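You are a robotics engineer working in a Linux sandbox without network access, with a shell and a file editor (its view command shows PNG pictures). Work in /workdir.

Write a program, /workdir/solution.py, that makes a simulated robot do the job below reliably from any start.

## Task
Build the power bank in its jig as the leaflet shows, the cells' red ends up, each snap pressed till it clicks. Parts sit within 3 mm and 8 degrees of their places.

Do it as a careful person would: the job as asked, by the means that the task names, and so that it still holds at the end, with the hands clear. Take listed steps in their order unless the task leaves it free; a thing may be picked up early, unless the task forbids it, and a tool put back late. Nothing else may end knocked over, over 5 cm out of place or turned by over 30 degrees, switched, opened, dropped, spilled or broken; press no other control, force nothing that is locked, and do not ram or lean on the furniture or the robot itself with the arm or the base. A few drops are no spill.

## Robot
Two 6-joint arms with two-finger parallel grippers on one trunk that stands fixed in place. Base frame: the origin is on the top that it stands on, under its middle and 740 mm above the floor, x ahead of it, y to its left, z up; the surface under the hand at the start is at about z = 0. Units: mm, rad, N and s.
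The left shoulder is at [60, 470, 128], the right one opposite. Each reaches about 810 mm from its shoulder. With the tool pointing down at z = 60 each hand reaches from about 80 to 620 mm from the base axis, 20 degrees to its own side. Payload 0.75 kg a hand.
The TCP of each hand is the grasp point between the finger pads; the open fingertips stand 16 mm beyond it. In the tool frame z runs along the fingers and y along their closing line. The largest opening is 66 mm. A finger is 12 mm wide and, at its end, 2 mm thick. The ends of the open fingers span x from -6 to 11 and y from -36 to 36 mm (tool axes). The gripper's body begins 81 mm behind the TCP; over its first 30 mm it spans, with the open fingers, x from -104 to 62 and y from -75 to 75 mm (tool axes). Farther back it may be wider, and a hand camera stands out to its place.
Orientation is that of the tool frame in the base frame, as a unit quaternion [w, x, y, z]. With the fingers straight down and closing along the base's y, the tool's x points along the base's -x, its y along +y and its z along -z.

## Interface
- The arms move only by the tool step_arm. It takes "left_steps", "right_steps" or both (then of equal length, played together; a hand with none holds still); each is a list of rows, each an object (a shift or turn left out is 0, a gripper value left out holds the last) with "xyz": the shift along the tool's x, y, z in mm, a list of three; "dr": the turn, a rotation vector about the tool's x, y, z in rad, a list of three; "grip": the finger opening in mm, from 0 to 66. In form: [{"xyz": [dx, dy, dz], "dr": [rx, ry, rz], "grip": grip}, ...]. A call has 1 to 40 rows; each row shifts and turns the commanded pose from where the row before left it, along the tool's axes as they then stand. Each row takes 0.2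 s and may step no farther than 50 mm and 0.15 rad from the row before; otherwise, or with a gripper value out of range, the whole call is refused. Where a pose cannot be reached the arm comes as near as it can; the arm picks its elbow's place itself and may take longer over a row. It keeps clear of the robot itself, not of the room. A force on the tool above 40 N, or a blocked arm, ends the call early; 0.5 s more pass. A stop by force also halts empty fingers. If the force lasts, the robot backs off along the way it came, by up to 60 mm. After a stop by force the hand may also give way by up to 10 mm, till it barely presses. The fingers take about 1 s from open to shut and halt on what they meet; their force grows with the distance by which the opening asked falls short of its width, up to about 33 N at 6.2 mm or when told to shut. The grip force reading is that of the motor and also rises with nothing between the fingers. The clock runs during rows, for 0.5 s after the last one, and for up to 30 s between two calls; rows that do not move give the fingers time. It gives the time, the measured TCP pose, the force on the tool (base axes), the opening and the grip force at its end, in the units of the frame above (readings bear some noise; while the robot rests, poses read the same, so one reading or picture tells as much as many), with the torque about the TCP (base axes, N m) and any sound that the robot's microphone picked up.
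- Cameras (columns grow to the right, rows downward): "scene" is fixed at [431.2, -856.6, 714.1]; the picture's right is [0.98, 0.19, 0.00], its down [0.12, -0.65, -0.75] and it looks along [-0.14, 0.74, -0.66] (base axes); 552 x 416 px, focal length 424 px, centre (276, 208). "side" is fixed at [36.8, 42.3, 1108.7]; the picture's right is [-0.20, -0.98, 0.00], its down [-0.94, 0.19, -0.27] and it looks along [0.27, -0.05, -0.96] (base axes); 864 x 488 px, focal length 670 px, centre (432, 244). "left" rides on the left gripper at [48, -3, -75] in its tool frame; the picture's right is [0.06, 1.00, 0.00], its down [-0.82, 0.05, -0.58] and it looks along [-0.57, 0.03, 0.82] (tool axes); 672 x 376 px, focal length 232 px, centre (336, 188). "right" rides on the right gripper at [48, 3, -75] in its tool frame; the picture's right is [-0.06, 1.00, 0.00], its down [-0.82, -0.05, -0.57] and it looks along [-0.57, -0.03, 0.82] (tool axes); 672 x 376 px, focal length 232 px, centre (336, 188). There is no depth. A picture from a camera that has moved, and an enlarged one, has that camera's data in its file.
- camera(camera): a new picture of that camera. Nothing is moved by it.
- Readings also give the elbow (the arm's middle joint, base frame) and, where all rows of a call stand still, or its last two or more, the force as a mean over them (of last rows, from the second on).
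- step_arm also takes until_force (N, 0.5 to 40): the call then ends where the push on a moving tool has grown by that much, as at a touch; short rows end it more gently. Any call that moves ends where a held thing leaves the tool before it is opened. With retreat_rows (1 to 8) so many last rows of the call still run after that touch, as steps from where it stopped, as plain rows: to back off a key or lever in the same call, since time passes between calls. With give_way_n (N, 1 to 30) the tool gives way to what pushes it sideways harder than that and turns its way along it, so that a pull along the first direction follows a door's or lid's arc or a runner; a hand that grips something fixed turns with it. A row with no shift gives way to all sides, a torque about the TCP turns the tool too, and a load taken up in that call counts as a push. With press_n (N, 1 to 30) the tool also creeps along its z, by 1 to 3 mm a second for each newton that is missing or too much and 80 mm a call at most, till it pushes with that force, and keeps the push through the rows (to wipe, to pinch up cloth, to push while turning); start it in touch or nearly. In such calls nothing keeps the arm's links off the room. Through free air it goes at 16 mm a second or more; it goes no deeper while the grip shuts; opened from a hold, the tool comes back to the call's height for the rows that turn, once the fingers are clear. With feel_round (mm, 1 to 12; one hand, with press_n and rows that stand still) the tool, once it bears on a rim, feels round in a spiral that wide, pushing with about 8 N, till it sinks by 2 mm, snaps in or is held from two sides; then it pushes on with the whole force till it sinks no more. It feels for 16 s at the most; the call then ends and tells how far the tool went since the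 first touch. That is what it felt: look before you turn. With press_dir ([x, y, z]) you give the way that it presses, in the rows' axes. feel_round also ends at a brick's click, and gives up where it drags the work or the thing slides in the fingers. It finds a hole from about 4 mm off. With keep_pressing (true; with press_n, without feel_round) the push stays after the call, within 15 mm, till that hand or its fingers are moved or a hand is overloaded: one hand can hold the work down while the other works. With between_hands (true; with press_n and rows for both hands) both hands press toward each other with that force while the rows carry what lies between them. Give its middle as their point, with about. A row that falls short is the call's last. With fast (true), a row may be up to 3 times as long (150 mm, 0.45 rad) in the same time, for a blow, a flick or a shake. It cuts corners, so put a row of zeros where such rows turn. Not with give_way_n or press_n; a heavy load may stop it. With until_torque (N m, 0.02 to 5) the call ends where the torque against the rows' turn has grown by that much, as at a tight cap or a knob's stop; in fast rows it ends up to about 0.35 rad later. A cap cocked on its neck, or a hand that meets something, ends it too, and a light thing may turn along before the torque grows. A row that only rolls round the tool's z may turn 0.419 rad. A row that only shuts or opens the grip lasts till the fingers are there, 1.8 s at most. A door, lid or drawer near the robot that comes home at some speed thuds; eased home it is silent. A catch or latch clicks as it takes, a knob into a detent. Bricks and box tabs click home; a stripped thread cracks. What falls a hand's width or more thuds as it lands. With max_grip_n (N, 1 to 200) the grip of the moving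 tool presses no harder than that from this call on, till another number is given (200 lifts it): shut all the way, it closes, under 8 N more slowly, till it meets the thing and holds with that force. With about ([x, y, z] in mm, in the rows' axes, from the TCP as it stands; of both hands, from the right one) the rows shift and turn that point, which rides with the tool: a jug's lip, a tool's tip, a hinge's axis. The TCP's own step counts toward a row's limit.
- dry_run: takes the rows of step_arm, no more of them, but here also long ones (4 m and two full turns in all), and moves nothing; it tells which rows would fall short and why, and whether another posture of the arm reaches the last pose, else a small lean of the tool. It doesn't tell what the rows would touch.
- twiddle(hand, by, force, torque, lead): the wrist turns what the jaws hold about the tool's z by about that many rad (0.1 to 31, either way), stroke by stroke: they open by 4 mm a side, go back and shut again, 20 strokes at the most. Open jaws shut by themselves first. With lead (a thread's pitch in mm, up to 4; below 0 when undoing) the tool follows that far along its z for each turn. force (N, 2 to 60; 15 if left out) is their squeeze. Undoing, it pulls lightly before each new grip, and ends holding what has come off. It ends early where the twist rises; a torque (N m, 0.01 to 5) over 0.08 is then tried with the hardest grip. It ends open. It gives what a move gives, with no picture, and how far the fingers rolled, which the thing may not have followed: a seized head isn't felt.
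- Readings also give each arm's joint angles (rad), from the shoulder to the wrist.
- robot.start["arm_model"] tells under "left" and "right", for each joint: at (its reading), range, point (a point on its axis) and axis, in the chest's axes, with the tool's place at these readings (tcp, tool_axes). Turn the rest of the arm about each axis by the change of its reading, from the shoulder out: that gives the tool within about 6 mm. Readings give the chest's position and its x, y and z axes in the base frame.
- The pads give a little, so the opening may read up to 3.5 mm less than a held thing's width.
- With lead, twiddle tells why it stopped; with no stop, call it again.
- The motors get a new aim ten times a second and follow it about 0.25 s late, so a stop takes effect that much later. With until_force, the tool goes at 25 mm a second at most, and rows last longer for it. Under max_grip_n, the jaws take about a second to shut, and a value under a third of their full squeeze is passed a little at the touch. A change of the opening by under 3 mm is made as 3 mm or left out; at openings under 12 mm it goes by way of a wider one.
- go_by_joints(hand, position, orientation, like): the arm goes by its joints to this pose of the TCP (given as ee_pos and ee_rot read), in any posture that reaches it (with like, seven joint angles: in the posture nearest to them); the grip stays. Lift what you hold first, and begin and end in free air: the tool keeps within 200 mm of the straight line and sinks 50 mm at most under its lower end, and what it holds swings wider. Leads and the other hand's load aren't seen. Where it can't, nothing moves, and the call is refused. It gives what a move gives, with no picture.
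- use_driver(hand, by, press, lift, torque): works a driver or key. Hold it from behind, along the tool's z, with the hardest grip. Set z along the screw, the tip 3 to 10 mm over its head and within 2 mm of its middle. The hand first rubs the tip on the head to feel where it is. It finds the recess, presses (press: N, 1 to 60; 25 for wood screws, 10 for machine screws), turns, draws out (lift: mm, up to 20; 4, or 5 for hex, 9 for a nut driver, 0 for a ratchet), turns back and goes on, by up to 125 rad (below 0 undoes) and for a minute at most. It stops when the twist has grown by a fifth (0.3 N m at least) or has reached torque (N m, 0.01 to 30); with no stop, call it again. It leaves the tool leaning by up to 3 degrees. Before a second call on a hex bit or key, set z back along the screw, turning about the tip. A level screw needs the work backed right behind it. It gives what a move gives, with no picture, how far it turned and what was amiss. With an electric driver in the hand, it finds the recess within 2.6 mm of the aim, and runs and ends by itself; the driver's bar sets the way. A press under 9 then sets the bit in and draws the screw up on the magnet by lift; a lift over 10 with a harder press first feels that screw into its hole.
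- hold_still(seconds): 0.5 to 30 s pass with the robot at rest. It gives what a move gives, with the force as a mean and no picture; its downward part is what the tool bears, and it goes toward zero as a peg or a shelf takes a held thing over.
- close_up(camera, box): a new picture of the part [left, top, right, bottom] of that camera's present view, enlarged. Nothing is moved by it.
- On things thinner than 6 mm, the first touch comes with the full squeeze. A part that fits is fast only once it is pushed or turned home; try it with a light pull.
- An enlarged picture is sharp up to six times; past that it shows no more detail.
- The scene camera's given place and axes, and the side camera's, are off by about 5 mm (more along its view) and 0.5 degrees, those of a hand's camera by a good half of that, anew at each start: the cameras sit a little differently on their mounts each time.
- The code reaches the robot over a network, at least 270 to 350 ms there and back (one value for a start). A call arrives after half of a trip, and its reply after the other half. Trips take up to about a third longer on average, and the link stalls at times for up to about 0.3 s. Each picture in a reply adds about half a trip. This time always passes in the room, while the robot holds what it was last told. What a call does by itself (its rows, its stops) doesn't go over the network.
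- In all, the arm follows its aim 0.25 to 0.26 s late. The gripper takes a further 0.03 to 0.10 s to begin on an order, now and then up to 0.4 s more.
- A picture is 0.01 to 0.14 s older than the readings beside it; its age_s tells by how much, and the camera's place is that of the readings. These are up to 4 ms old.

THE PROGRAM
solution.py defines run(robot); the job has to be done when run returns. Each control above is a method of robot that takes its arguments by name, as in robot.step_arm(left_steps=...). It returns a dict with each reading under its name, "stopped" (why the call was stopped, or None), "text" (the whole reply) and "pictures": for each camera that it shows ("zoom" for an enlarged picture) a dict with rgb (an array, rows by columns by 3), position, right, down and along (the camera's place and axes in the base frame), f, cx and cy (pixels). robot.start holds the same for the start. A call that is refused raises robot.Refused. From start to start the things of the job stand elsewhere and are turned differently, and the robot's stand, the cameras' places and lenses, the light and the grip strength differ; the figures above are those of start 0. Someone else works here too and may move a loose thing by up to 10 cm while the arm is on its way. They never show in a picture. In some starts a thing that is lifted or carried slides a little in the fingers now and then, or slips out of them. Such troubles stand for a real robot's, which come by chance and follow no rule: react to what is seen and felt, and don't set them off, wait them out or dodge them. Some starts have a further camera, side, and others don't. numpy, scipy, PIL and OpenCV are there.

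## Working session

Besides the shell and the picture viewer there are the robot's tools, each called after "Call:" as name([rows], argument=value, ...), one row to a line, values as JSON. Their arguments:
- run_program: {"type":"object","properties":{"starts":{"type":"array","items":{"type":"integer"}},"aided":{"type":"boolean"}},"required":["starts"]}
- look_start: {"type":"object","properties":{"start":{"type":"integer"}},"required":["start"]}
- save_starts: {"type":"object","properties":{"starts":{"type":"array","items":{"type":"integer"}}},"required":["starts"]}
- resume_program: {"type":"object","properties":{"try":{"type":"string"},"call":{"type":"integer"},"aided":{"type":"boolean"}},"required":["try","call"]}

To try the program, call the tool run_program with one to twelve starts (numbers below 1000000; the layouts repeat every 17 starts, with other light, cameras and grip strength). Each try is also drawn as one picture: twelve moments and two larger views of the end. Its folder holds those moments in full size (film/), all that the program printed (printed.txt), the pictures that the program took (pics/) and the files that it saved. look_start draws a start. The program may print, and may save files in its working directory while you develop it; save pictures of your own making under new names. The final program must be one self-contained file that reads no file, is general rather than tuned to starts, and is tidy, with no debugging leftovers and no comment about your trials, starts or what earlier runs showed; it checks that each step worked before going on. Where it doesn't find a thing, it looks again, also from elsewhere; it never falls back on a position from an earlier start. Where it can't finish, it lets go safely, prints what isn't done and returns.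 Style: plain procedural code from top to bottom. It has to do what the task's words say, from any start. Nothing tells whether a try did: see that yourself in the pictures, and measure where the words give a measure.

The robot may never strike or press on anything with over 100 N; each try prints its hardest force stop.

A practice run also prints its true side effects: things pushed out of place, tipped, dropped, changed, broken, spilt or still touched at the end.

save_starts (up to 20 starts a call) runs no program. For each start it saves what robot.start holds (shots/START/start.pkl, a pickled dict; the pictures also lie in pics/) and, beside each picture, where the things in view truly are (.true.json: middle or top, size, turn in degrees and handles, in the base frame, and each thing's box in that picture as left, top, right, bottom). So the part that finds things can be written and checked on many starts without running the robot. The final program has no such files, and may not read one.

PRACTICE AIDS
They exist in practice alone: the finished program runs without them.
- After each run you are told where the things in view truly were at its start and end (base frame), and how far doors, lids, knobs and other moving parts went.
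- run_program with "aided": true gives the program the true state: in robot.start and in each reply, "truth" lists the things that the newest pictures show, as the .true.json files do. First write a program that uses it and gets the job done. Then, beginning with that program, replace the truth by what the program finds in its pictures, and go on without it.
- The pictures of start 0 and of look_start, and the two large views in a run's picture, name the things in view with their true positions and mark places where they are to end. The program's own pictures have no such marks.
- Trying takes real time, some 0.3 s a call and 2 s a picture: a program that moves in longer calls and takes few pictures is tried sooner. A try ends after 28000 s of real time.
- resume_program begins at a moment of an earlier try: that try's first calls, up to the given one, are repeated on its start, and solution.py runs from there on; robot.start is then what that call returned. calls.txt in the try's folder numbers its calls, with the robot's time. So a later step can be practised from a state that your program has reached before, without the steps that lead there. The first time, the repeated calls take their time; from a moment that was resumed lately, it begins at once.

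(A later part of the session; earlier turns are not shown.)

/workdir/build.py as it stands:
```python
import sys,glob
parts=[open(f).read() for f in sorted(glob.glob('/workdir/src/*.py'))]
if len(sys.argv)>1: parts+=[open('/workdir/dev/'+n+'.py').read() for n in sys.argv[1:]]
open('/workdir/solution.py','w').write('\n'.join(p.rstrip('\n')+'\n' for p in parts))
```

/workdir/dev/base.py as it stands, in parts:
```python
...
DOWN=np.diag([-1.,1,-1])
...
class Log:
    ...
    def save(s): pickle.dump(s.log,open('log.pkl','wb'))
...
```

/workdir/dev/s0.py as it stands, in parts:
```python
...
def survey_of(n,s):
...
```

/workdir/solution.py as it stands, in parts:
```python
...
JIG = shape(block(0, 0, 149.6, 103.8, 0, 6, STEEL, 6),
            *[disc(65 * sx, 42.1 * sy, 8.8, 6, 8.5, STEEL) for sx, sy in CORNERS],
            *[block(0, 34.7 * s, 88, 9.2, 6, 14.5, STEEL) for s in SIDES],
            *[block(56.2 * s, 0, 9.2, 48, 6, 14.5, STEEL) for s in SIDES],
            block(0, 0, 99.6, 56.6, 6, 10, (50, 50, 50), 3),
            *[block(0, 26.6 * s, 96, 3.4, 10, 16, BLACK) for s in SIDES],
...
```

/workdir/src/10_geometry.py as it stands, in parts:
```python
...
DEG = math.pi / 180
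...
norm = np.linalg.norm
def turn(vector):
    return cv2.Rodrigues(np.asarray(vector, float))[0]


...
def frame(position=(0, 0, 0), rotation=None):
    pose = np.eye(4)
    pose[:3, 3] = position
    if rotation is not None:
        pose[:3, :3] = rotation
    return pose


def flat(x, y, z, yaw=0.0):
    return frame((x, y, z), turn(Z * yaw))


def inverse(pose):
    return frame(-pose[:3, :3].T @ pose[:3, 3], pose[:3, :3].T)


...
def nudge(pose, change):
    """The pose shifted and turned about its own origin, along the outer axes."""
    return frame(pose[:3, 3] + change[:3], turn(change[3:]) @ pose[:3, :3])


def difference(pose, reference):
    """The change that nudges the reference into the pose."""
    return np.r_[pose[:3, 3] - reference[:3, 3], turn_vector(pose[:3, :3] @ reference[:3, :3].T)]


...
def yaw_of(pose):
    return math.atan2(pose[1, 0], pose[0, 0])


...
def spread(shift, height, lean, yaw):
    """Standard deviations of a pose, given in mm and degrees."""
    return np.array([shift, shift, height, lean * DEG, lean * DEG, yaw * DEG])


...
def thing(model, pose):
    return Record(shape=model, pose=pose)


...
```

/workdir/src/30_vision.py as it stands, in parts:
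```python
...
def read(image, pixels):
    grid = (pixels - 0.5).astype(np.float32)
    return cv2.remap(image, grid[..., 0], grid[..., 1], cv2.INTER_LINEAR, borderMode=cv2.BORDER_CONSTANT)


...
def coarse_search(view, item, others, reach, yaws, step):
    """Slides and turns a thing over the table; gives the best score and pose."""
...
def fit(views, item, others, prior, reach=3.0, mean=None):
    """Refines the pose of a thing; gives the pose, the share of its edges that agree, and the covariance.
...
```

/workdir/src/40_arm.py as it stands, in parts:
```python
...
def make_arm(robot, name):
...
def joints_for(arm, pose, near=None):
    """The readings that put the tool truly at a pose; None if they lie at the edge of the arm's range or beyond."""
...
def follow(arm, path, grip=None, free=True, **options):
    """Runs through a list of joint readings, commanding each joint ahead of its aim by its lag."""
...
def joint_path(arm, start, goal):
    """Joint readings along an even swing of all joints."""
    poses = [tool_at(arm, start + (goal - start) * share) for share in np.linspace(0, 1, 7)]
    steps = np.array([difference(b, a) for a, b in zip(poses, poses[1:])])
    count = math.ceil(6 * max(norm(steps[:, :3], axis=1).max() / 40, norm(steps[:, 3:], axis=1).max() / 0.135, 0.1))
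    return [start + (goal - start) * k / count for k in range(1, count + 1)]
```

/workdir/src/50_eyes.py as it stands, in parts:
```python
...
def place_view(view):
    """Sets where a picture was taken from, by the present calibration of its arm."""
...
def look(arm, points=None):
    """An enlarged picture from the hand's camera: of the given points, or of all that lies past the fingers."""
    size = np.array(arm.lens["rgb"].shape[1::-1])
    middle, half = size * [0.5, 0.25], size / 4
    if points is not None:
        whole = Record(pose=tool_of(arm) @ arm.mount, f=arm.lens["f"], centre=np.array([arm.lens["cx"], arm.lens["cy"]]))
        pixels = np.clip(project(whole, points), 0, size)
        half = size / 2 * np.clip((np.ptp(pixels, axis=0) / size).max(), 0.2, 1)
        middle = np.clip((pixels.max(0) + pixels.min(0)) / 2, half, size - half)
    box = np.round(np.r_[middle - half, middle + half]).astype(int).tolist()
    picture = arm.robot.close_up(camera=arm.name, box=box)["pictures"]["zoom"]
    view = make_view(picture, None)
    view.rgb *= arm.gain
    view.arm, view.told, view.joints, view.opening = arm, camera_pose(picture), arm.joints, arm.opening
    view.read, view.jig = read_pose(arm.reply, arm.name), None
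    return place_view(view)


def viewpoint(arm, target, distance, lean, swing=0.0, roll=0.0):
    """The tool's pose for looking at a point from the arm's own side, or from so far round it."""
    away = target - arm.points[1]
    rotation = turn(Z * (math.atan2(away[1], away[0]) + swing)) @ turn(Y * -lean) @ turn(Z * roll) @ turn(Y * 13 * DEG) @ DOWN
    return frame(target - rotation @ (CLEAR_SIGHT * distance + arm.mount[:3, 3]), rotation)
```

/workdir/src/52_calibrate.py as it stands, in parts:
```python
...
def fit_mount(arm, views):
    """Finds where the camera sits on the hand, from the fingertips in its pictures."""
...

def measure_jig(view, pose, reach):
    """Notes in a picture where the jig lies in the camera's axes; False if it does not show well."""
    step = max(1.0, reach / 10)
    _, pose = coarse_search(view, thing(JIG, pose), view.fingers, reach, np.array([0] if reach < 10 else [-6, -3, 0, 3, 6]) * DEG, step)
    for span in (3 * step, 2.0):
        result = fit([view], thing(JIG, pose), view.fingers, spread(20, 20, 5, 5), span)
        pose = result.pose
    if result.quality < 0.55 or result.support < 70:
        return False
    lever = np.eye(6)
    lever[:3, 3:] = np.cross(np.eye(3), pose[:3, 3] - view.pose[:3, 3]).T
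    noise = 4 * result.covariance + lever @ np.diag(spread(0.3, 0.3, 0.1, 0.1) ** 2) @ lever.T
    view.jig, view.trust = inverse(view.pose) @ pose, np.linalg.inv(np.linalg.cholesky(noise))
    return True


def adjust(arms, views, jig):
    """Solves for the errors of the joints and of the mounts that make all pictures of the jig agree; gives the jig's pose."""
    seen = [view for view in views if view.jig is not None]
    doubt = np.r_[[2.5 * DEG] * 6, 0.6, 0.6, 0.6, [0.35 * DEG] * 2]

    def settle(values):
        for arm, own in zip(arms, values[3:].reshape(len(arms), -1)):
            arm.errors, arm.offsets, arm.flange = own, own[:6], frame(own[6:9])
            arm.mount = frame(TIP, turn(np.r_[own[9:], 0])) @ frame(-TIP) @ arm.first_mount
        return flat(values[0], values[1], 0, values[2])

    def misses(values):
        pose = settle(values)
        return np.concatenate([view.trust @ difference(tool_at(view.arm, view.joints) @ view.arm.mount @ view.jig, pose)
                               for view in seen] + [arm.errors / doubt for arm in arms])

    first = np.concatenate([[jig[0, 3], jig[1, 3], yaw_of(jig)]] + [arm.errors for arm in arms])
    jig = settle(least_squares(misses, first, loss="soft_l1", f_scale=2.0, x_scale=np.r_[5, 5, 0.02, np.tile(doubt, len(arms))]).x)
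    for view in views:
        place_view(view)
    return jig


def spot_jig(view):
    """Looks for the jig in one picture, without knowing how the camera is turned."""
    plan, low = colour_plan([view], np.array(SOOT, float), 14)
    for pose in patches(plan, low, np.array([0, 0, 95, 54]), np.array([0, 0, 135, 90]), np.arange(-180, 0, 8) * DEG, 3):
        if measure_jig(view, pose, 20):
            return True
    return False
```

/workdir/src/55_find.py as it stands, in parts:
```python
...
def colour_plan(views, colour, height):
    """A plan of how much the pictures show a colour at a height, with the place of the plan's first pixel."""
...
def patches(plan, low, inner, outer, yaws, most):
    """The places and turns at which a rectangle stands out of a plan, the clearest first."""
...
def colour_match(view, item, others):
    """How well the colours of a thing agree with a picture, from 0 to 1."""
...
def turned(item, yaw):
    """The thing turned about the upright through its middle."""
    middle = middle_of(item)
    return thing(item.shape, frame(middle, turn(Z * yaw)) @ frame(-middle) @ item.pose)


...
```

```bash
cd /workdir && for f in base runs vis s0 e3 g0; do echo "#### $f"; cat dev/$f.py; done; cat mont.py
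```

```text
#### base
import numpy as np, pickle, math, time
from scipy.spatial.transform import Rotation as Rot
def q2R(q): return Rot.from_quat([q[1],q[2],q[3],q[0]]).as_matrix()
def R2q(R):
    q=Rot.from_matrix(R).as_quat(); return [float(q[3]),float(q[0]),float(q[1]),float(q[2])]
def rv(v): return Rot.from_rotvec(v).as_matrix()
def lg(R): return Rot.from_matrix(R).as_rotvec()
def T(R=None,p=(0,0,0)):
    M=np.eye(4)
    if R is not None: M[:3,:3]=R
    M[:3,3]=p; return M
def inv(M):
    return T(M[:3,:3].T,-M[:3,:3].T@M[:3,3])
DOWN=np.diag([-1.,1,-1])
def Rz(a): return rv([0,0,a])
def Rx(a): return rv([a,0,0])
def Ry(a): return rv([0,a,0])
D=math.pi/180
class Log:
    def __init__(s,robot):
        s.tag=None; s.robot=robot; s.start=robot.start; s.Refused=robot.Refused; s.log=[('start',{},s.strip(robot.start))]; s.tag=None
    def strip(s,r):
        r=dict(r); r['pictures']={k:{a:b for a,b in v.items() if a!='rgb'} for k,v in r.get('pictures',{}).items()}; r['tag']=getattr(s,'tag',None); r['wall']=time.time(); return r
    def __getattr__(s,n):
        def f(**k):
            r=getattr(s.robot,n)(**k); s.log.append((n,k,s.strip(r))); return r
        return f
    def save(s): pickle.dump(s.log,open('log.pkl','wb'))
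def pose(r,h): return T(q2R(r[h+'_ee_rot']),r[h+'_ee_pos'])
def rows_to(A,B,step=35,turn=0.12,n=None):
    w=lg(A[:3,:3].T@B[:3,:3]); d=B[:3,3]-A[:3,3]
    n=n or max(1,math.ceil(np.linalg.norm(d)/step),math.ceil(np.linalg.norm(w)/turn))
    return [{"xyz":((A[:3,:3]@rv(w*i/n)).T@d/n).tolist(),"dr":(w/n).tolist()} for i in range(n)]
class Arm:
    def __init__(s,robot,h): s.r=robot; s.h=h; s.cmd=pose(robot.start,h); s.last=robot.start
    def go(s,B,still=1,grip=None,step=35,**k):
        rows=rows_to(s.cmd,B,step)+[{} for _ in range(still)]
        if grip is not None: rows[0]['grip']=grip
        s.last=s.r.step_arm(**{s.h+'_steps':rows},**k); s.cmd=B.copy(); return s.last
    def pose(s): return pose(s.last,s.h)
IDX=[0,1,3,4,5,6]
class Kin:
    def __init__(s,start,h):
        m=start['arm_model'][h]; C=T(np.array(start['chest axes']).T,start['chest position']); C=T(None,[0,0,128.])
        s.q0=np.array(m['at'])[IDX]; s.ax=np.array(m['axis'])[IDX]; s.ax/=np.linalg.norm(s.ax,axis=1)[:,None]
        s.pt=np.array(m['point'])[IDX]+C[:3,3]; s.rng=np.array(m['range'])[IDX]
        s.M=C@T(Rot.from_matrix(np.array(m['tool_axes']).T).as_matrix(),m['tcp'])
    def fk(s,q,jac=False):
        A=np.eye(4); ax=[];pt=[]
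        for a,p,d in zip(s.ax,s.pt,q-s.q0):
            ax.append(A[:3,:3]@a); pt.append(A[:3,:3]@p+A[:3,3])
            R=rv(a*d); A=A@T(R,p-R@p)
        A=A@s.M
        if not jac: return A
        ax=np.array(ax);pt=np.array(pt)
        return A,np.vstack([np.cross(ax,A[:3,3]-pt).T,ax.T])
    def ik(s,B,q):
        q=np.array(q,float)
        for i in range(50):
            A,J=s.fk(q,True); e=np.r_[B[:3,3]-A[:3,3],lg(B[:3,:3]@A[:3,:3].T)]
            d=np.linalg.solve(J,e); m=abs(d).max(); q+=d*min(1,0.3/max(m,1e-9))
            if m<1e-6:break
        return q
def joints(r,h): return np.array(r[h+'_joint angles'])[IDX]
def campose(p): return T(np.array([p['right'],p['down'],p['along']]).T,p['position'])
def proj(p,X,C=None):
    C=campose(p) if C is None else C
    Y=(np.asarray(X,float)-C[:3,3])@C[:3,:3]
    return Y[...,:2]/Y[...,2:]*p['f']+[p['cx'],p['cy']]
def zoom_at(robot,cam,p,X,rad,C=None,size=None):
    C=campose(p) if C is None else C
    W,H=2*p['cx'],2*p['cy']
    u=proj(p,X,C); d=((np.asarray(X,float)-C[:3,3])@C[:3,:3])[2]
    h=min(max(rad*p['f']/d,H/12),H/2); w=h*W/H
    u=np.clip(u,[w,h],[W-w,H-h])
    return robot.close_up(camera=cam,box=[int(round(u[0]-w)),int(round(u[1]-h)),int(round(u[0]+w)),int(round(u[1]+h))])
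def hand_eye(start,h): return inv(pose(start,h))@campose(start['pictures'][h])
#### runs
import pickle,glob,json,os,numpy as np,sys
from PIL import Image
sys.path.insert(0,'/workdir')
from mont import mont
FILES={}
def load(n,s=None):
    d=glob.glob(f'/workdir/runs/{n:03d}_*' if s is None else f'/workdir/runs/{n:03d}_start{s}')[0]
    L=pickle.load(open(d+'/log.pkl','rb'))
    fs=sorted(glob.glob(d+'/pics/*.png'),key=lambda f:int(os.path.basename(f).split('_')[0]))
    fs=[f for f in fs if int(os.path.basename(f).split('_')[0])>0]
    idx=[i for i,(n,k,r) in enumerate(L) if i>0 and r['pictures']]
    if len(fs)!=len(idx): print('picture count differs',len(fs),len(idx))
    FILES[d]=dict(zip(idx[::-1],fs[::-1]))
    return d,L
def picf(f):
    p=json.load(open(f[:-4]+'.json')); p={k:(np.array(v) if isinstance(v,list) else v) for k,v in p.items()}
    p['rgb']=np.asarray(Image.open(f).convert('RGB')); return p
def pic(d,i): return picf(FILES[d][i])
#### vis
import sys,glob; sys.path.insert(0,'/workdir/dev')
from runs import *
import base
for _f in sorted(glob.glob('/workdir/src/*.py')): exec(compile(open(_f).read(),_f,'exec'))
np.set_printoptions(precision=2,suppress=True,linewidth=200)
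def V(p,pose=None): return make_view(p,base.campose(p) if pose is None else pose)
def draw(view,items,others=(),gamma=.7,scale=1):
    im=(255*(view.rgb/255)**gamma).astype(np.uint8)
    if scale!=1: im=cv2.resize(im,None,fx=scale,fy=scale,interpolation=cv2.INTER_CUBIC)
    for it in items:
        e=expected_edges(view,it,[o for o in list(items)+list(others) if o is not it],most=1500)
        if e is None: continue
        sp=max(2.5,.6/pixel_size(view,it))
        off,cl=match_edges(view,e,it.pose,sp)
        for u,o,c in zip(project(view,apply(it.pose,e.points)),off,cl):
            cv2.circle(im,(int((u[0]*scale-.5)*8),int((u[1]*scale-.5)*8)),6,(0,255,255) if c>.2 and abs(o)<.6*sp else (255,0,255),-1,8,3)
    return im
def geom(model,obs,iters=4,reach=1.5,fixed=()):
    """obs: list of (view,pose,others). Fits each solid's bounding box."""
    S=list(model.solids); n=len(S); poses=[o[1] for o in obs]
    box0=np.array([np.r_[s.points.min(0),s.points.max(0)] for s in S]); box=box0.copy()
    for it in range(iters):
        cur=[]
        for s,b0,b in zip(S,box0,box):
            lo,hi=b[:3],np.maximum(b[3:],b[:3]+.04)
            if b0[5]-b0[2]<.2: lo=lo.copy(); lo[2]=hi[2]-(b0[5]-b0[2])
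            cur.append(solid(lo+(s.points-b0[:3])/(b0[3:]-b0[:3])*(hi-lo),s.colour,1.0))
        m=shape(*cur); sid=np.concatenate([[i]*len(s.samples) for i,s in enumerate(cur)])
        from scipy.spatial import cKDTree
        tree=cKDTree(m.samples[:,:3]); N=6*n+6*len(obs); H=np.zeros((N,N)); g=np.zeros(N)
        for k,(v,_,oth) in enumerate(obs):
            e=expected_edges(v,thing(m,poses[k]),oth,most=4000)
            if e is None: continue
            sp=max(2.5,reach*(1-.7*it/max(iters-1,1))/pixel_size(v,thing(m,poses[k])))
            off,cl=match_edges(v,e,poses[k],sp); Jp=edge_jacobian(v,e,poses[k]); i=sid[tree.query(e.points)[1]]
            pull=Jp[:,:3]@poses[k][:3,:3]; fr=np.clip((e.points-box[i,:3])/np.maximum(box[i,3:]-box[i,:3],1e-3),0,1)
            fr[(box0[i,5]-box0[i,2])<.2,2]=1
            J=np.zeros((len(i),N)); r=np.arange(len(i))
            for a in range(3): J[r,6*i+a]=pull[:,a]*(1-fr[:,a]); J[r,6*i+3+a]=pull[:,a]*fr[:,a]
            J[:,6*n+6*k:6*n+6*k+6]=Jp; w=e.weight*cl*(cl>.15)/(1+(off/(.6*sp))**2)
            H+=J.T@(J*w[:,None]); g+=J.T@(w*off)
        pr=np.full((n,6),.3)
        for f in fixed: pr[f]=1e5
        H[np.arange(6*n),np.arange(6*n)]+=pr.ravel(); g[:6*n]-=pr.ravel()*(box-box0).ravel(); H+=1e-3*np.eye(N)
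        dx=np.linalg.solve(H,g); box+=dx[:6*n].reshape(n,6); poses=[nudge(p,dx[6*n+6*k:6*n+6*k+6]) for k,p in enumerate(poses)]
    sd=np.sqrt(np.diag(np.linalg.inv(H)))[:6*n].reshape(n,6)
    for i,(b,s) in enumerate(zip(box,sd)): print(i,'c %.2f %.2f size %.2f %.2f z %.2f %.2f'%((b[0]+b[3])/2,(b[1]+b[4])/2,b[3]-b[0],b[4]-b[1],b[2],b[5]),' sd',np.round(s,1))
    return m,poses
#### s0
exec(open('/workdir/dev/vis.py').read())
def truth_of(st):
    t=st['truth']; return t['things'] if isinstance(t,dict) else t
def survey_of(n,s):
    d,L=load(n,s); st=L[0][2]; st=dict(st,pictures={h:picf(f'{d}/pics/000_{h}.png') for h in('left','right')})
    A={h:make_arm(Record(start=st),h) for h in('left','right')}; views=[]
    for i,(nm,k,r) in enumerate(L):
        if nm=='close_up':
            a=A[k['camera']]; p=pic(d,i); a.robot.close_up=lambda **k:{'pictures':{'zoom':p}}; views.append(look(a))
        elif i:
            for a in A.values(): take_readings(a,r)
    return A,views,truth_of(st)
def calibrated(n,s,verbose=False):
    A,views,tr=survey_of(n,s); t0=time.time()
    for a in A.values():
        own=[v for v in views if v.arm is a]; a.told_mount=nudge(a.told_mount,np.mean([difference(inverse(v.read)@v.told,a.told_mount) for v in own],0)); a.mount=a.told_mount
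        q=fit_mount(a,own[:4]); a.first_mount=a.mount
        if verbose: print(a.name,round(q,2),(a.mount-a.told_mount)[:3,3],end=' ')
    for v in views: place_view(v)
    ok=[spot_jig(v) for v in views]; P=[v.pose@v.jig for v in views if v.jig is not None]
    jig=adjust(list(A.values()),views,P[0])
    if verbose: print(np.array(ok)*1,jig[:2,3],round(yaw_of(jig)/DEG,1),round(time.time()-t0,1))
    return A,views,tr,jig
import time
#### e3
import sys,pickle,time; sys.path.insert(0,'/workdir/dev')
import base
SURVEY=[(490,-85,18,0),(490,-56,18,0),(640,-42,34,0),(490,-26,18,0),(490,4,18,0),(240,10,2,165),(240,-42,2,165),(240,-94,2,165)]
def run(robot):
    robot=base.Log(robot); rec=[]; t0=time.time()
    try: main(robot,rec)
    finally: robot.save(); print(round(t0)%10000,round(time.time()-t0))
def main(robot,rec):
    A={h:make_arm(robot,h) for h in('left','right')}
    def park(a): follow(a,joint_path(a,a.joints,joints_for(a,frame(a.points[1]+(200,0,120),DOWN))))
    park(A['right'])
    for h,s in(('left',1),('right',-1)):
        a=A[h]
        for r,az,lean,roll in SURVEY:
            t=a.points[1]*[1,1,0]+turn(Z*az*s*DEG)@X*r; q=joints_for(a,viewpoint(a,t,430,lean*DEG,0,roll*DEG))
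            follow(a,joint_path(a,a.joints,q)); robot.tag=h; look(a)
        park(a)
#### g0
exec(open('/workdir/dev/vis.py').read())
d,L=load(6); J,obs,x=pickle.load(open('dev/cal6b.pkl','rb')); st=L[0][2]; K={h:base.Kin(st,h) for h in('left','right')}
th={t['name']:t for t in (st['truth']['things'] if isinstance(st['truth'],dict) else st['truth'])}
def view6(i):
    r=L[i-1][2]; p=pic(d,i); C=base.campose(p)
    h=min(K,key=lambda h:norm(np.array(r[h+'_ee_pos'])-C[:3,3])); xx=x[12*(h=='right'):][:12]
    P=base.pose(r,h); q=K[h].ik(P,base.joints(r,h)); Cm=K[h].fk(q+xx[:6])@inverse(P)@C@frame(xx[6:9],turn(xx[9:12]))
    v=V(p,Cm); v.F=fingers(Cm@inverse(C)@P,66); return v
import sys, numpy as np
from PIL import Image
def mont(ims,n,name,scale=1.0):
    ims=[np.asarray(Image.open(i).convert('RGB')) if isinstance(i,str) else i for i in ims]
    h=max(i.shape[0] for i in ims); w=max(i.shape[1] for i in ims)
    r=(len(ims)+n-1)//n
    M=np.zeros((r*h,n*w,3),np.uint8)
    for i,im in enumerate(ims): M[i//n*h:i//n*h+im.shape[0],i%n*w:i%n*w+im.shape[1]]=im
    im=Image.fromarray(M)
    if scale!=1: im=im.resize((int(im.width*scale),int(im.height*scale)),Image.LANCZOS)
    im.save(name)
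if __name__=='__main__':
    mont(sys.argv[4:],int(sys.argv[2]),sys.argv[1],float(sys.argv[3]))
```

View /workdir/start0/pics/000_scene.png

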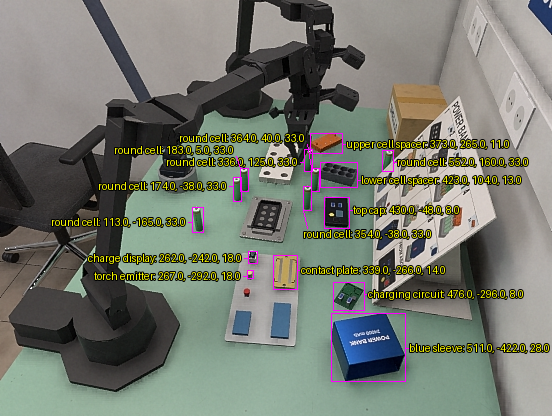

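View /workdir/start0/pics/000_side.png

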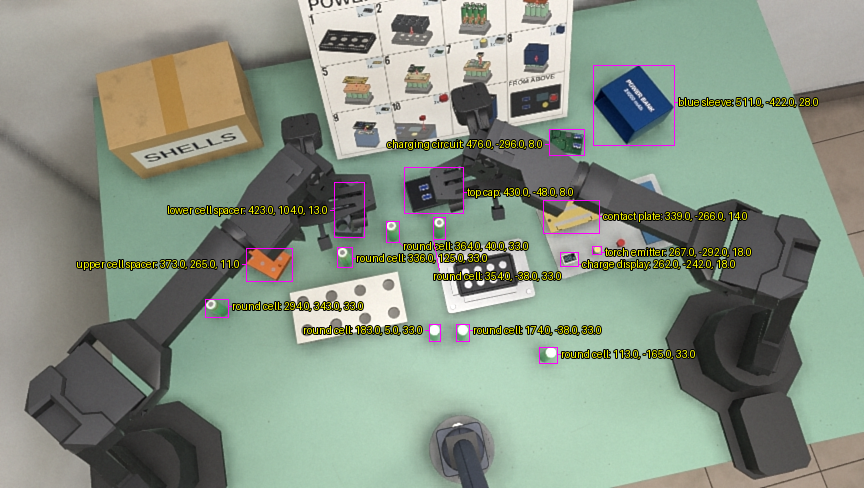

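```bash
cd /workdir && python3 - <<'E'
import re
p='src/40_arm.py'; s=open(p).read()
s=s.replace('''    count = math.ceil(6 * max(norm(steps[:, :3], axis=1).max() / 40, norm(steps[:, 3:], axis=1).max() / 0.135, 0.1))
    return [start + (goal - start) * k / count for k in range(1, count + 1)]''','''    count = math.floor(6 * max(norm(steps[:, :3], axis=1).max() / 40, norm(steps[:, 3:], axis=1).max() / 0.135))
    shares = np.cumsum([0.4] + [1] * count + [0.5, 0.2])
    return [start + (goal - start) * share / shares[-1] for share in shares]''')
open(p,'w').write(s)
p='src/52_calibrate.py'; s=open(p).read()
a=s.index('def measure_jig'); b=s.index('def adjust')
s=s[:a]+'''def fit_jig(view, pose, reach):
    """Fits the jig in one picture, without relying on how the camera is turned."""
    step = max(1.0, reach / 10)
    _, pose = coarse_search(view, thing(JIG, pose), view.fingers, reach, np.array([0] if reach < 10 else [-6, -3, 0, 3, 6]) * DEG, step)
    for span in (3 * step, 2.0):
        result = fit([view], thing(JIG, pose), view.fingers, spread(20, 20, 5, 5), span)
        pose = result.pose
    result.view = view
    result.score = result.quality * min(result.support / 150, 1) * math.sqrt(colour_match(view, thing(JIG, pose), view.fingers))
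    return result


def note_jig(result):
    """Notes in a picture where the jig lies in the camera's axes."""
    view = result.view
    lever = np.eye(6)
    lever[:3, 3:] = np.cross(np.eye(3), result.pose[:3, 3] - view.pose[:3, 3]).T
    noise = 4 * result.covariance + lever @ np.diag(spread(0.3, 0.3, 0.1, 0.1) ** 2) @ lever.T
    view.jig, view.trust = inverse(view.pose) @ result.pose, np.linalg.inv(np.linalg.cholesky(noise))


'''+s[b:s.index('def spot_jig')]+'''def spot_jig(views):
    """The best fit of the jig in pictures from an arm that is not calibrated yet."""
    results = []
    for view in views:
        plan, low = colour_plan([view], np.array(SOOT, float), 14)
        for pose in patches(plan, low, np.array([0, 0, 95, 54]), np.array([0, 0, 135, 90]), np.arange(-180, 0, 8) * DEG, 3):
            results.append(fit_jig(view, pose, 20))
    return sorted(results, key=lambda result: -result.score)
'''
open(p,'w').write(s)
E
cat > dev/t4.py <<'E'
exec(open('/workdir/dev/s0.py').read())
for s in range(17,26):
    A,views,tr=survey_of(9,s)
    for a in A.values():
        own=[v for v in views if v.arm is a]; fit_mount(a,own[:4]); [place_view(v) for v in own]
        R=spot_jig(own)
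        print(s,a.name[0],' | '.join('%d %.2f q%.2f s%d (%d %d)'%(views.index(r.view) if 0 else [v is r.view for v in views].index(True),r.score,r.quality,r.support,*r.pose[:2,3]) for r in R[:4]))
E
python3 dev/t4.py
```

```text
17 l 1 0.09 q0.37 s46 (438 -50) | 3 0.07 q0.29 s47 (426 109) | 5 0.06 q0.28 s46 (143 484) | 1 0.06 q0.33 s39 (434 105)
17 r 15 0.90 q0.95 s196 (236 -129) | 14 0.67 q0.77 s138 (240 -87) | 9 0.28 q0.58 s78 (237 -97) | 14 0.24 q0.45 s93 (261 -112)
18 l 0 0.09 q0.38 s50 (151 -102) | 5 0.08 q0.30 s52 (139 463) | 1 0.07 q0.32 s45 (153 -106) | 1 0.07 q0.36 s32 (282 -91)
18 r 8 0.87 q0.92 s181 (274 -102) | 9 0.26 q0.57 s72 (273 -106) | 11 0.11 q0.40 s58 (583 -249) | 10 0.11 q0.35 s61 (568 -250)
19 l 0 0.87 q0.94 s149 (296 1) | 1 0.53 q0.83 s102 (291 1) | 2 0.09 q0.39 s54 (459 -73) | 1 0.08 q0.36 s40 (291 -20)
19 r 8 0.79 q0.94 s141 (307 24) | 9 0.50 q0.84 s96 (318 19) | 10 0.09 q0.35 s47 (631 -86) | 10 0.09 q0.35 s53 (503 -30)
20 l 0 0.74 q0.92 s129 (224 -22) | 1 0.59 q0.88 s109 (222 -41) | 0 0.09 q0.33 s53 (335 -3) | 2 0.08 q0.43 s37 (750 38)
20 r 8 0.79 q0.86 s152 (197 -54) | 14 0.67 q0.79 s137 (184 -44) | 14 0.30 q0.58 s88 (185 -65) | 11 0.10 q0.34 s55 (339 -145)
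21 l 0 0.86 q0.91 s171 (303 64) | 1 0.50 q0.81 s97 (295 58) | 1 0.07 q0.35 s44 (467 -35) | 2 0.07 q0.30 s48 (467 -41)
21 r 8 0.78 q0.94 s135 (300 47) | 9 0.50 q0.87 s92 (296 47) | 15 0.13 q0.39 s63 (174 -264) | 9 0.11 q0.42 s55 (472 -40)
22 l 0 0.86 q0.96 s143 (295 -47) | 1 0.55 q0.88 s99 (304 -62) | 1 0.55 q0.88 s99 (304 -62) | 3 0.09 q0.37 s49 (462 72)
22 r 8 0.85 q0.91 s162 (312 -26) | 9 0.48 q0.83 s90 (320 -35) | 10 0.12 q0.35 s61 (642 -187) | 11 0.10 q0.38 s47 (635 -175)
23 l 0 0.82 q0.92 s147 (296 -24) | 1 0.48 q0.83 s91 (292 -42) | 2 0.12 q0.40 s61 (448 56) | 1 0.10 q0.40 s55 (438 71)
23 r 8 0.82 q0.90 s165 (308 -60) | 9 0.46 q0.77 s94 (303 -57) | 10 0.12 q0.34 s62 (584 -182) | 9 0.11 q0.35 s58 (578 -192)
24 l 1 0.62 q0.90 s112 (221 -60) | 1 0.17 q0.49 s62 (221 -40) | 6 0.11 q0.36 s57 (92 153) | 1 0.09 q0.37 s42 (221 -81)
24 r 9 0.72 q0.85 s137 (222 -48) | 9 0.22 q0.44 s89 (536 -193) | 9 0.10 q0.33 s58 (529 -185) | 10 0.10 q0.31 s60 (527 -200)
25 l 1 0.38 q0.79 s77 (270 -48) | 1 0.12 q0.45 s48 (270 -28) | 7 0.06 q0.28 s47 (68 391) | 4 0.06 q0.27 s47 (488 332)
25 r 8 0.80 q0.90 s141 (251 -44) | 9 0.51 q0.77 s103 (253 -45) | 10 0.10 q0.32 s58 (562 -228) | 11 0.09 q0.35 s47 (547 -206)
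```

```bash
cd /workdir && python3 - <<'E'
p='src/50_eyes.py'; s=open(p).read()
s=s.replace("middle, half = size * [0.5, 0.25], size / 4","middle, half = size * [0.5, 0.29], size * 0.29")
open(p,'w').write(s)
E
cat > dev/e4.py <<'E'
import sys,pickle,time; sys.path.insert(0,'/workdir/dev')
import base
def run(robot):
    robot=base.Log(robot); t0=time.time()
    try: main(robot)
    finally: robot.save(); print(round(time.time()-t0),round(time.process_time()))
def main(robot):
    A={h:make_arm(robot,h) for h in('left','right')}; arms=list(A.values())
    def park(a): follow(a,joint_path(a,a.joints,joints_for(a,frame(a.points[1]+(200,0,120),DOWN))))
    park(A['right']); views=[]
    for h,s in(('left',1),('right',-1)):
        a=A[h]; own=[]
        for az in range(-100,9,18):
            t=a.points[1]*[1,1,0]+turn(Z*az*s*DEG)@X*430; q=joints_for(a,viewpoint(a,t,430,12*DEG,0,90*s*DEG))
            follow(a,joint_path(a,a.joints,q)); robot.tag='survey'; own.append(look(a))
        park(a)
        a.told_mount=nudge(a.told_mount,np.mean([difference(inverse(v.read)@v.told,a.told_mount) for v in own],0)); a.mount=a.told_mount
        fit_mount(a,own[:4]); a.first_mount=a.mount; views+=[place_view(v) for v in own]
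    best=spot_jig(views)[0]; note_jig(best); jig=flat(*best.pose[:2,3],0,yaw_of(best.pose)); jig=adjust(arms,views,jig); sc=[best.score]
    for a in arms:
        for k,(d,lean,swing,roll) in enumerate([(360,20,0,0),(290,30,35,0),(290,30,-35,0),(290,22,0,90),(290,8,0,165),(290,22,0,-90),(420,45,0,0)]):
            q=joints_for(a,viewpoint(a,jig[:3,3],d,lean*DEG,swing*DEG,roll*DEG))
            if q is None: sc.append(-1); continue
            follow(a,joint_path(a,a.joints,q)); robot.tag='cal'; v=look(a); views.append(v)
            r=fit_jig(v,jig,25)
            if r.score<.5: r=max([r]+spot_jig([v]),key=lambda r:r.score)
            sc.append(r.score)
            if r.score>.4: note_jig(r); jig=adjust(arms,views,jig)
        park(a)
    print(np.round(sc,2).tolist(),jig[:2,3].round(),round(yaw_of(jig)/DEG,1))
E
python3 build.py e4
```

```text
(no output)
```

Call:
run_program(starts=[17,18,19,20,21,22,23,24,25], aided=true)

```text
start 17: the program ran to its end; ended at 220 s after 61 calls; force stops 0; side effects: none; picture: runs/010_start17/film.png
truly, at the start (base frame, mm): round cell middle [364.0, 40.0, 33.0], turned 65.0 degrees; round cell middle [174.0, -39.0, 33.0], turned 133.0 degrees; round cell middle [113.0, -165.0, 33.0], turned 7.0 degrees; round cell middle [354.0, -38.0, 33.0], turned 136.0 degrees; round cell middle [336.0, 125.0, 33.0], turned -76.0 degrees; round cell middle [294.0, 343.0, 33.0], turned 125.0 degrees; round cell middle [552.0, 160.0, 33.0], turned -55.0 degrees; round cell middle [183.0, 5.0, 33.0], turned -178.0 degrees; lower cell spacer middle [423.0, 104.0, 13.0], turned 166.0 degrees; upper cell spacer middle [373.0, 265.0, 11.0], turned -130.0 degrees; contact plate middle [339.0, -266.0, 14.0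], turned -84.0 degrees; charging circuit middle [476.0, -296.0, 8.0], turned 67.0 degrees; charge display middle [262.0, -243.0, 18.0], turned -84.0 degrees; torch emitter middle [267.0, -292.0, 18.0], turned -84.0 degrees; blue sleeve middle [511.0, -422.0, 28.0], turned 22.0 degrees; top cap middle [430.0, -49.0, 8.0], turned -85.0 degrees
truly, at the end (base frame, mm): round cell middle [364.0, 40.0, 33.0], turned 65.0 degrees; round cell middle [174.0, -39.0, 33.0], turned 133.0 degrees; round cell middle [113.0, -165.0, 33.0], turned 7.0 degrees; round cell middle [354.0, -38.0, 33.0], turned 136.0 degrees; round cell middle [336.0, 125.0, 33.0], turned -76.0 degrees; round cell middle [294.0, 343.0, 33.0], turned 125.0 degrees; round cell middle [552.0, 160.0, 33.0], turned -55.0 degrees; round cell middle [183.0, 5.0, 33.0], turned -178.0 degrees; lower cell spacer middle [423.0, 104.0, 13.0], turned 166.0 degrees; upper cell spacer middle [373.0, 265.0, 11.0], turned -130.0 degrees; contact plate middle [339.0, -266.0, 14.0], turned -84.0 degrees; charging circuit middle [476.0, -296.0, 8.0], turned 67.0 degrees; charge display middle [262.0, -243.0, 18.0], turned -84.0 degrees; torch emitter middle [267.0, -292.0, 18.0], turned -84.0 degrees; blue sleeve middle [511.0, -422.0, 28.0], turned 22.0 degrees; top cap middle [430.0, -49.0, 8.0], turned -85.0 degrees
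[0.68, -1.0, 0.9, 0.82, 0.62, 0.4, 0.66, 0.57, 0.55, 0.65, 0.83, 0.69, 0.47, 0.65, 0.63] [265. -99.] -89.3
1615 188

start 18: the program ran to its end; ended at 218 s after 61 calls; force stops 0; side effects: none; picture: runs/010_start18/film.png
truly, at the start (base frame, mm): round cell middle [127.0, 125.0, 33.0], turned -135.0 degrees; round cell middle [137.0, 182.0, 33.0], turned -147.0 degrees; round cell middle [336.0, 215.0, 33.0], turned -125.0 degrees; round cell middle [336.0, -88.0, 33.0], turned -24.0 degrees; round cell middle [461.0, 52.0, 33.0], turned -91.0 degrees; round cell middle [354.0, 25.0, 33.0], turned 5.0 degrees; round cell middle [485.0, -33.0, 33.0], turned -51.0 degrees; round cell middle [436.0, -34.0, 33.0], turned 117.0 degrees; lower cell spacer middle [351.0, 343.0, 13.0], turned 6.0 degrees; upper cell spacer middle [432.0, 180.0, 11.0], turned 141.0 degrees; contact plate middle [310.0, -294.0, 14.0], turned -89.0 degrees; charging circuit middle [343.0, -156.0, 11.0], turned 20.0 degrees; charge display middle [236.0, -264.0, 18.0], turned -89.0 degrees; torch emitter middle [237.0, -314.0, 18.0], turned -89.0 degrees; blue sleeve middle [418.0, -257.0, 28.0], turned -174.0 degrees; top cap middle [141.0, -114.0, 8.0], turned -59.0 degrees
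truly, at the end (base frame, mm): round cell middle [127.0, 125.0, 33.0], turned -135.0 degrees; round cell middle [137.0, 182.0, 33.0], turned -147.0 degrees; round cell middle [336.0, 215.0, 33.0], turned -125.0 degrees; round cell middle [336.0, -88.0, 33.0], turned -24.0 degrees; round cell middle [461.0, 52.0, 33.0], turned -91.0 degrees; round cell middle [354.0, 25.0, 33.0], turned 5.0 degrees; round cell middle [485.0, -33.0, 33.0], turned -51.0 degrees; round cell middle [436.0, -34.0, 33.0], turned 117.0 degrees; lower cell spacer middle [351.0, 343.0, 13.0], turned 6.0 degrees; upper cell spacer middle [432.0, 180.0, 11.0], turned 141.0 degrees; contact plate middle [310.0, -294.0, 14.0], turned -89.0 degrees; charging circuit middle [343.0, -156.0, 11.0], turned 20.0 degrees; charge display middle [236.0, -264.0, 18.0], turned -89.0 degrees; torch emitter middle [237.0, -314.0, 18.0], turned -89.0 degrees; blue sleeve middle [418.0, -257.0, 28.0], turned -174.0 degrees; top cap middle [141.0, -114.0, 8.0], turned -59.0 degrees
[0.67, -1.0, 0.87, 0.81, 0.6, 0.38, 0.63, 0.56, 0.5, 0.66, 0.81, 0.67, 0.45, 0.62, 0.62] [ 267. -100.] -90.2
1616 193

start 19: the program ran to its end; ended at 213 s after 63 calls; force stops 0; side effects: none; picture: runs/010_start19/film.png
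truly, at the start (base frame, mm): round cell middle [244.0, 45.0, 33.0], turned -40.0 degrees; round cell middle [407.0, 110.0, 33.0], turned 161.0 degrees; round cell middle [189.0, 157.0, 33.0], turned 120.0 degrees; round cell middle [230.0, -46.0, 9.0], turned 91.0 degrees; round cell middle [423.0, 40.0, 33.0], turned -30.0 degrees; round cell middle [391.0, -55.0, 33.0], turned 5.0 degrees; round cell middle [512.0, 22.0, 33.0], turned 2.0 degrees; round cell middle [396.0, 239.0, 33.0], turned -127.0 degrees; lower cell spacer middle [483.0, -62.0, 13.0], turned -164.0 degrees; upper cell spacer middle [385.0, 413.0, 11.0], turned 125.0 degrees; contact plate middle [287.0, -161.0, 14.0], turned -58.0 degrees; charging circuit middle [255.0, -331.0, 14.0], turned -38.0 degrees; charge display middle [207.0, -174.0, 18.0], turned -58.0 degrees; torch emitter middle [234.0, -216.0, 18.0], turned -58.0 degrees; blue sleeve middle [546.0, -259.0, 28.0], turned -65.0 degrees; top cap middle [350.0, -263.0, 14.0], turned -58.0 degrees
truly, at the end (base frame, mm): round cell middle [244.0, 45.0, 33.0], turned -40.0 degrees; round cell middle [407.0, 110.0, 33.0], turned 161.0 degrees; round cell middle [189.0, 157.0, 33.0], turned 120.0 degrees; round cell middle [230.0, -46.0, 9.0], turned 91.0 degrees; round cell middle [423.0, 40.0, 33.0], turned -30.0 degrees; round cell middle [391.0, -55.0, 33.0], turned 5.0 degrees; round cell middle [512.0, 22.0, 33.0], turned 2.0 degrees; round cell middle [396.0, 239.0, 33.0], turned -127.0 degrees; lower cell spacer middle [483.0, -62.0, 13.0], turned -164.0 degrees; upper cell spacer middle [385.0, 413.0, 11.0], turned 125.0 degrees; contact plate middle [287.0, -161.0, 14.0], turned -58.0 degrees; charging circuit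 middle [255.0, -331.0, 14.0], turned -38.0 degrees; charge display middle [207.0, -174.0, 18.0], turned -58.0 degrees; torch emitter middle [234.0, -216.0, 18.0], turned -58.0 degrees; blue sleeve middle [546.0, -259.0, 28.0], turned -65.0 degrees; top cap middle [350.0, -263.0, 14.0], turned -58.0 degrees
[0.67, 0.52, 0.8, 0.68, 0.6, 0.4, 0.71, 0.63, 0.45, 0.74, 0.76, 0.65, 0.43, 0.62, 0.6] [309.  -1.] -90.5
1620 191

start 20: the simulator could not run this start; take another

start 21: the program did not end by itself; ended at 84 s after 43 calls; force stops 0; side effects: none; picture: runs/010_start21/film.png
truly, at the start (base frame, mm): round cell middle [533.0, 248.0, 33.0], turned 94.0 degrees; round cell middle [535.0, 142.0, 33.0], turned 83.0 degrees; round cell middle [515.0, 49.0, 33.0], turned 69.0 degrees; round cell middle [227.0, 65.0, 33.0], turned -158.0 degrees; round cell middle [397.0, 401.0, 33.0], turned 155.0 degrees; round cell middle [469.0, 46.0, 33.0], turned -148.0 degrees; round cell middle [198.0, 415.0, 33.0], turned -167.0 degrees; round cell middle [168.0, 118.0, 33.0], turned -162.0 degrees; lower cell spacer middle [487.0, -46.0, 13.0], turned 72.0 degrees; upper cell spacer middle [456.0, 300.0, 11.0], turned -5.0 degrees; contact plate middle [352.0, -144.0, 14.0], turned -86.0 degrees; charging circuit middle [401.0, 53.0, 8.0], turned 100.0 degrees; charge display middle [276.0, -117.0, 18.0], turned -86.0 degrees; torch emitter middle [279.0, -167.0, 18.0], turned -86.0 degrees; blue sleeve middle [503.0, -224.0, 28.0], turned 6.0 degrees; top cap middle [188.0, -254.0, 8.0], turned -109.0 degrees
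truly, at the end (base frame, mm): round cell middle [533.0, 248.0, 33.0], turned 94.0 degrees; round cell middle [535.0, 142.0, 33.0], turned 83.0 degrees; round cell middle [515.0, 49.0, 33.0], turned 69.0 degrees; round cell middle [227.0, 65.0, 33.0], turned -158.0 degrees; round cell middle [397.0, 401.0, 33.0], turned 155.0 degrees; round cell middle [469.0, 46.0, 33.0], turned -148.0 degrees; round cell middle [198.0, 415.0, 33.0], turned -167.0 degrees; round cell middle [168.0, 118.0, 33.0], turned -162.0 degrees; lower cell spacer middle [487.0, -46.0, 13.0], turned 72.0 degrees; upper cell spacer middle [456.0, 300.0, 11.0], turned -5.0 degrees; contact plate middle [352.0, -144.0, 14.0], turned -86.0 degrees; charging circuit middle [401.0, 53.0, 8.0], turned 100.0 degrees; charge display middle [276.0, -117.0, 18.0], turned -86.0 degrees; torch emitter middle [279.0, -167.0, 18.0], turned -86.0 degrees; blue sleeve middle [503.0, -224.0, 28.0], turned 6.0 degrees; top cap middle [188.0, -254.0, 8.0], turned -109.0 degrees

start 22: the program ran to its end; ended at 243 s after 63 calls; force stops 0; side effects: none; picture: runs/010_start22/film.png
truly, at the start (base frame, mm): round cell middle [131.0, 100.0, 33.0], turned 77.0 degrees; round cell middle [478.0, 208.0, 33.0], turned -104.0 degrees; round cell middle [355.0, 58.0, 33.0], turned -66.0 degrees; round cell middle [131.0, 237.0, 33.0], turned 117.0 degrees; round cell middle [487.0, 19.0, 33.0], turned -18.0 degrees; round cell middle [159.0, -65.0, 33.0], turned -160.0 degrees; round cell middle [199.0, 8.0, 33.0], turned 142.0 degrees; round cell middle [417.0, -1.0, 33.0], turned 174.0 degrees; lower cell spacer middle [457.0, 98.0, 13.0], turned 93.0 degrees; upper cell spacer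 middle [394.0, 342.0, 11.0], turned 102.0 degrees; contact plate middle [284.0, -223.0, 14.0], turned -116.0 degrees; charging circuit middle [115.0, -270.0, 8.0], turned -129.0 degrees; charge display middle [231.0, -163.0, 18.0], turned -116.0 degrees; torch emitter middle [209.0, -208.0, 18.0], turned -116.0 degrees; blue sleeve middle [442.0, -359.0, 28.0], turned 136.0 degrees; top cap middle [449.0, -126.0, 8.0], turned 34.0 degrees
truly, at the end (base frame, mm): round cell middle [131.0, 100.0, 33.0], turned 77.0 degrees; round cell middle [478.0, 208.0, 33.0], turned -104.0 degrees; round cell middle [355.0, 58.0, 33.0], turned -66.0 degrees; round cell middle [131.0, 237.0, 33.0], turned 117.0 degrees; round cell middle [487.0, 19.0, 33.0], turned -18.0 degrees; round cell middle [159.0, -65.0, 33.0], turned -160.0 degrees; round cell middle [199.0, 8.0, 33.0], turned 142.0 degrees; round cell middle [417.0, -1.0, 33.0], turned 174.0 degrees; lower cell spacer middle [457.0, 98.0, 13.0], turned 93.0 degrees; upper cell spacer middle [394.0, 342.0, 11.0], turned 102.0 degrees; contact plate middle [284.0, -223.0, 14.0], turned -116.0 degrees; charging circuit middle [115.0, -270.0, 8.0], turned -129.0 degrees; charge display middle [231.0, -163.0, 18.0], turned -116.0 degrees; torch emitter middle [209.0, -208.0, 18.0], turned -116.0 degrees; blue sleeve middle [442.0, -359.0, 28.0], turned 136.0 degrees; top cap middle [449.0, -126.0, 8.0], turned 34.0 degrees
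[0.81, 0.5, 0.89, 0.76, 0.55, 0.43, 0.65, 0.65, 0.46, 0.66, 0.84, 0.72, 0.45, 0.64, 0.66] [308. -51.] -90.6
1617 188

start 23: the simulator could not run this start; take another

start 24: the simulator could not run this start; take another

start 25: the simulator could not run this start; take another
```

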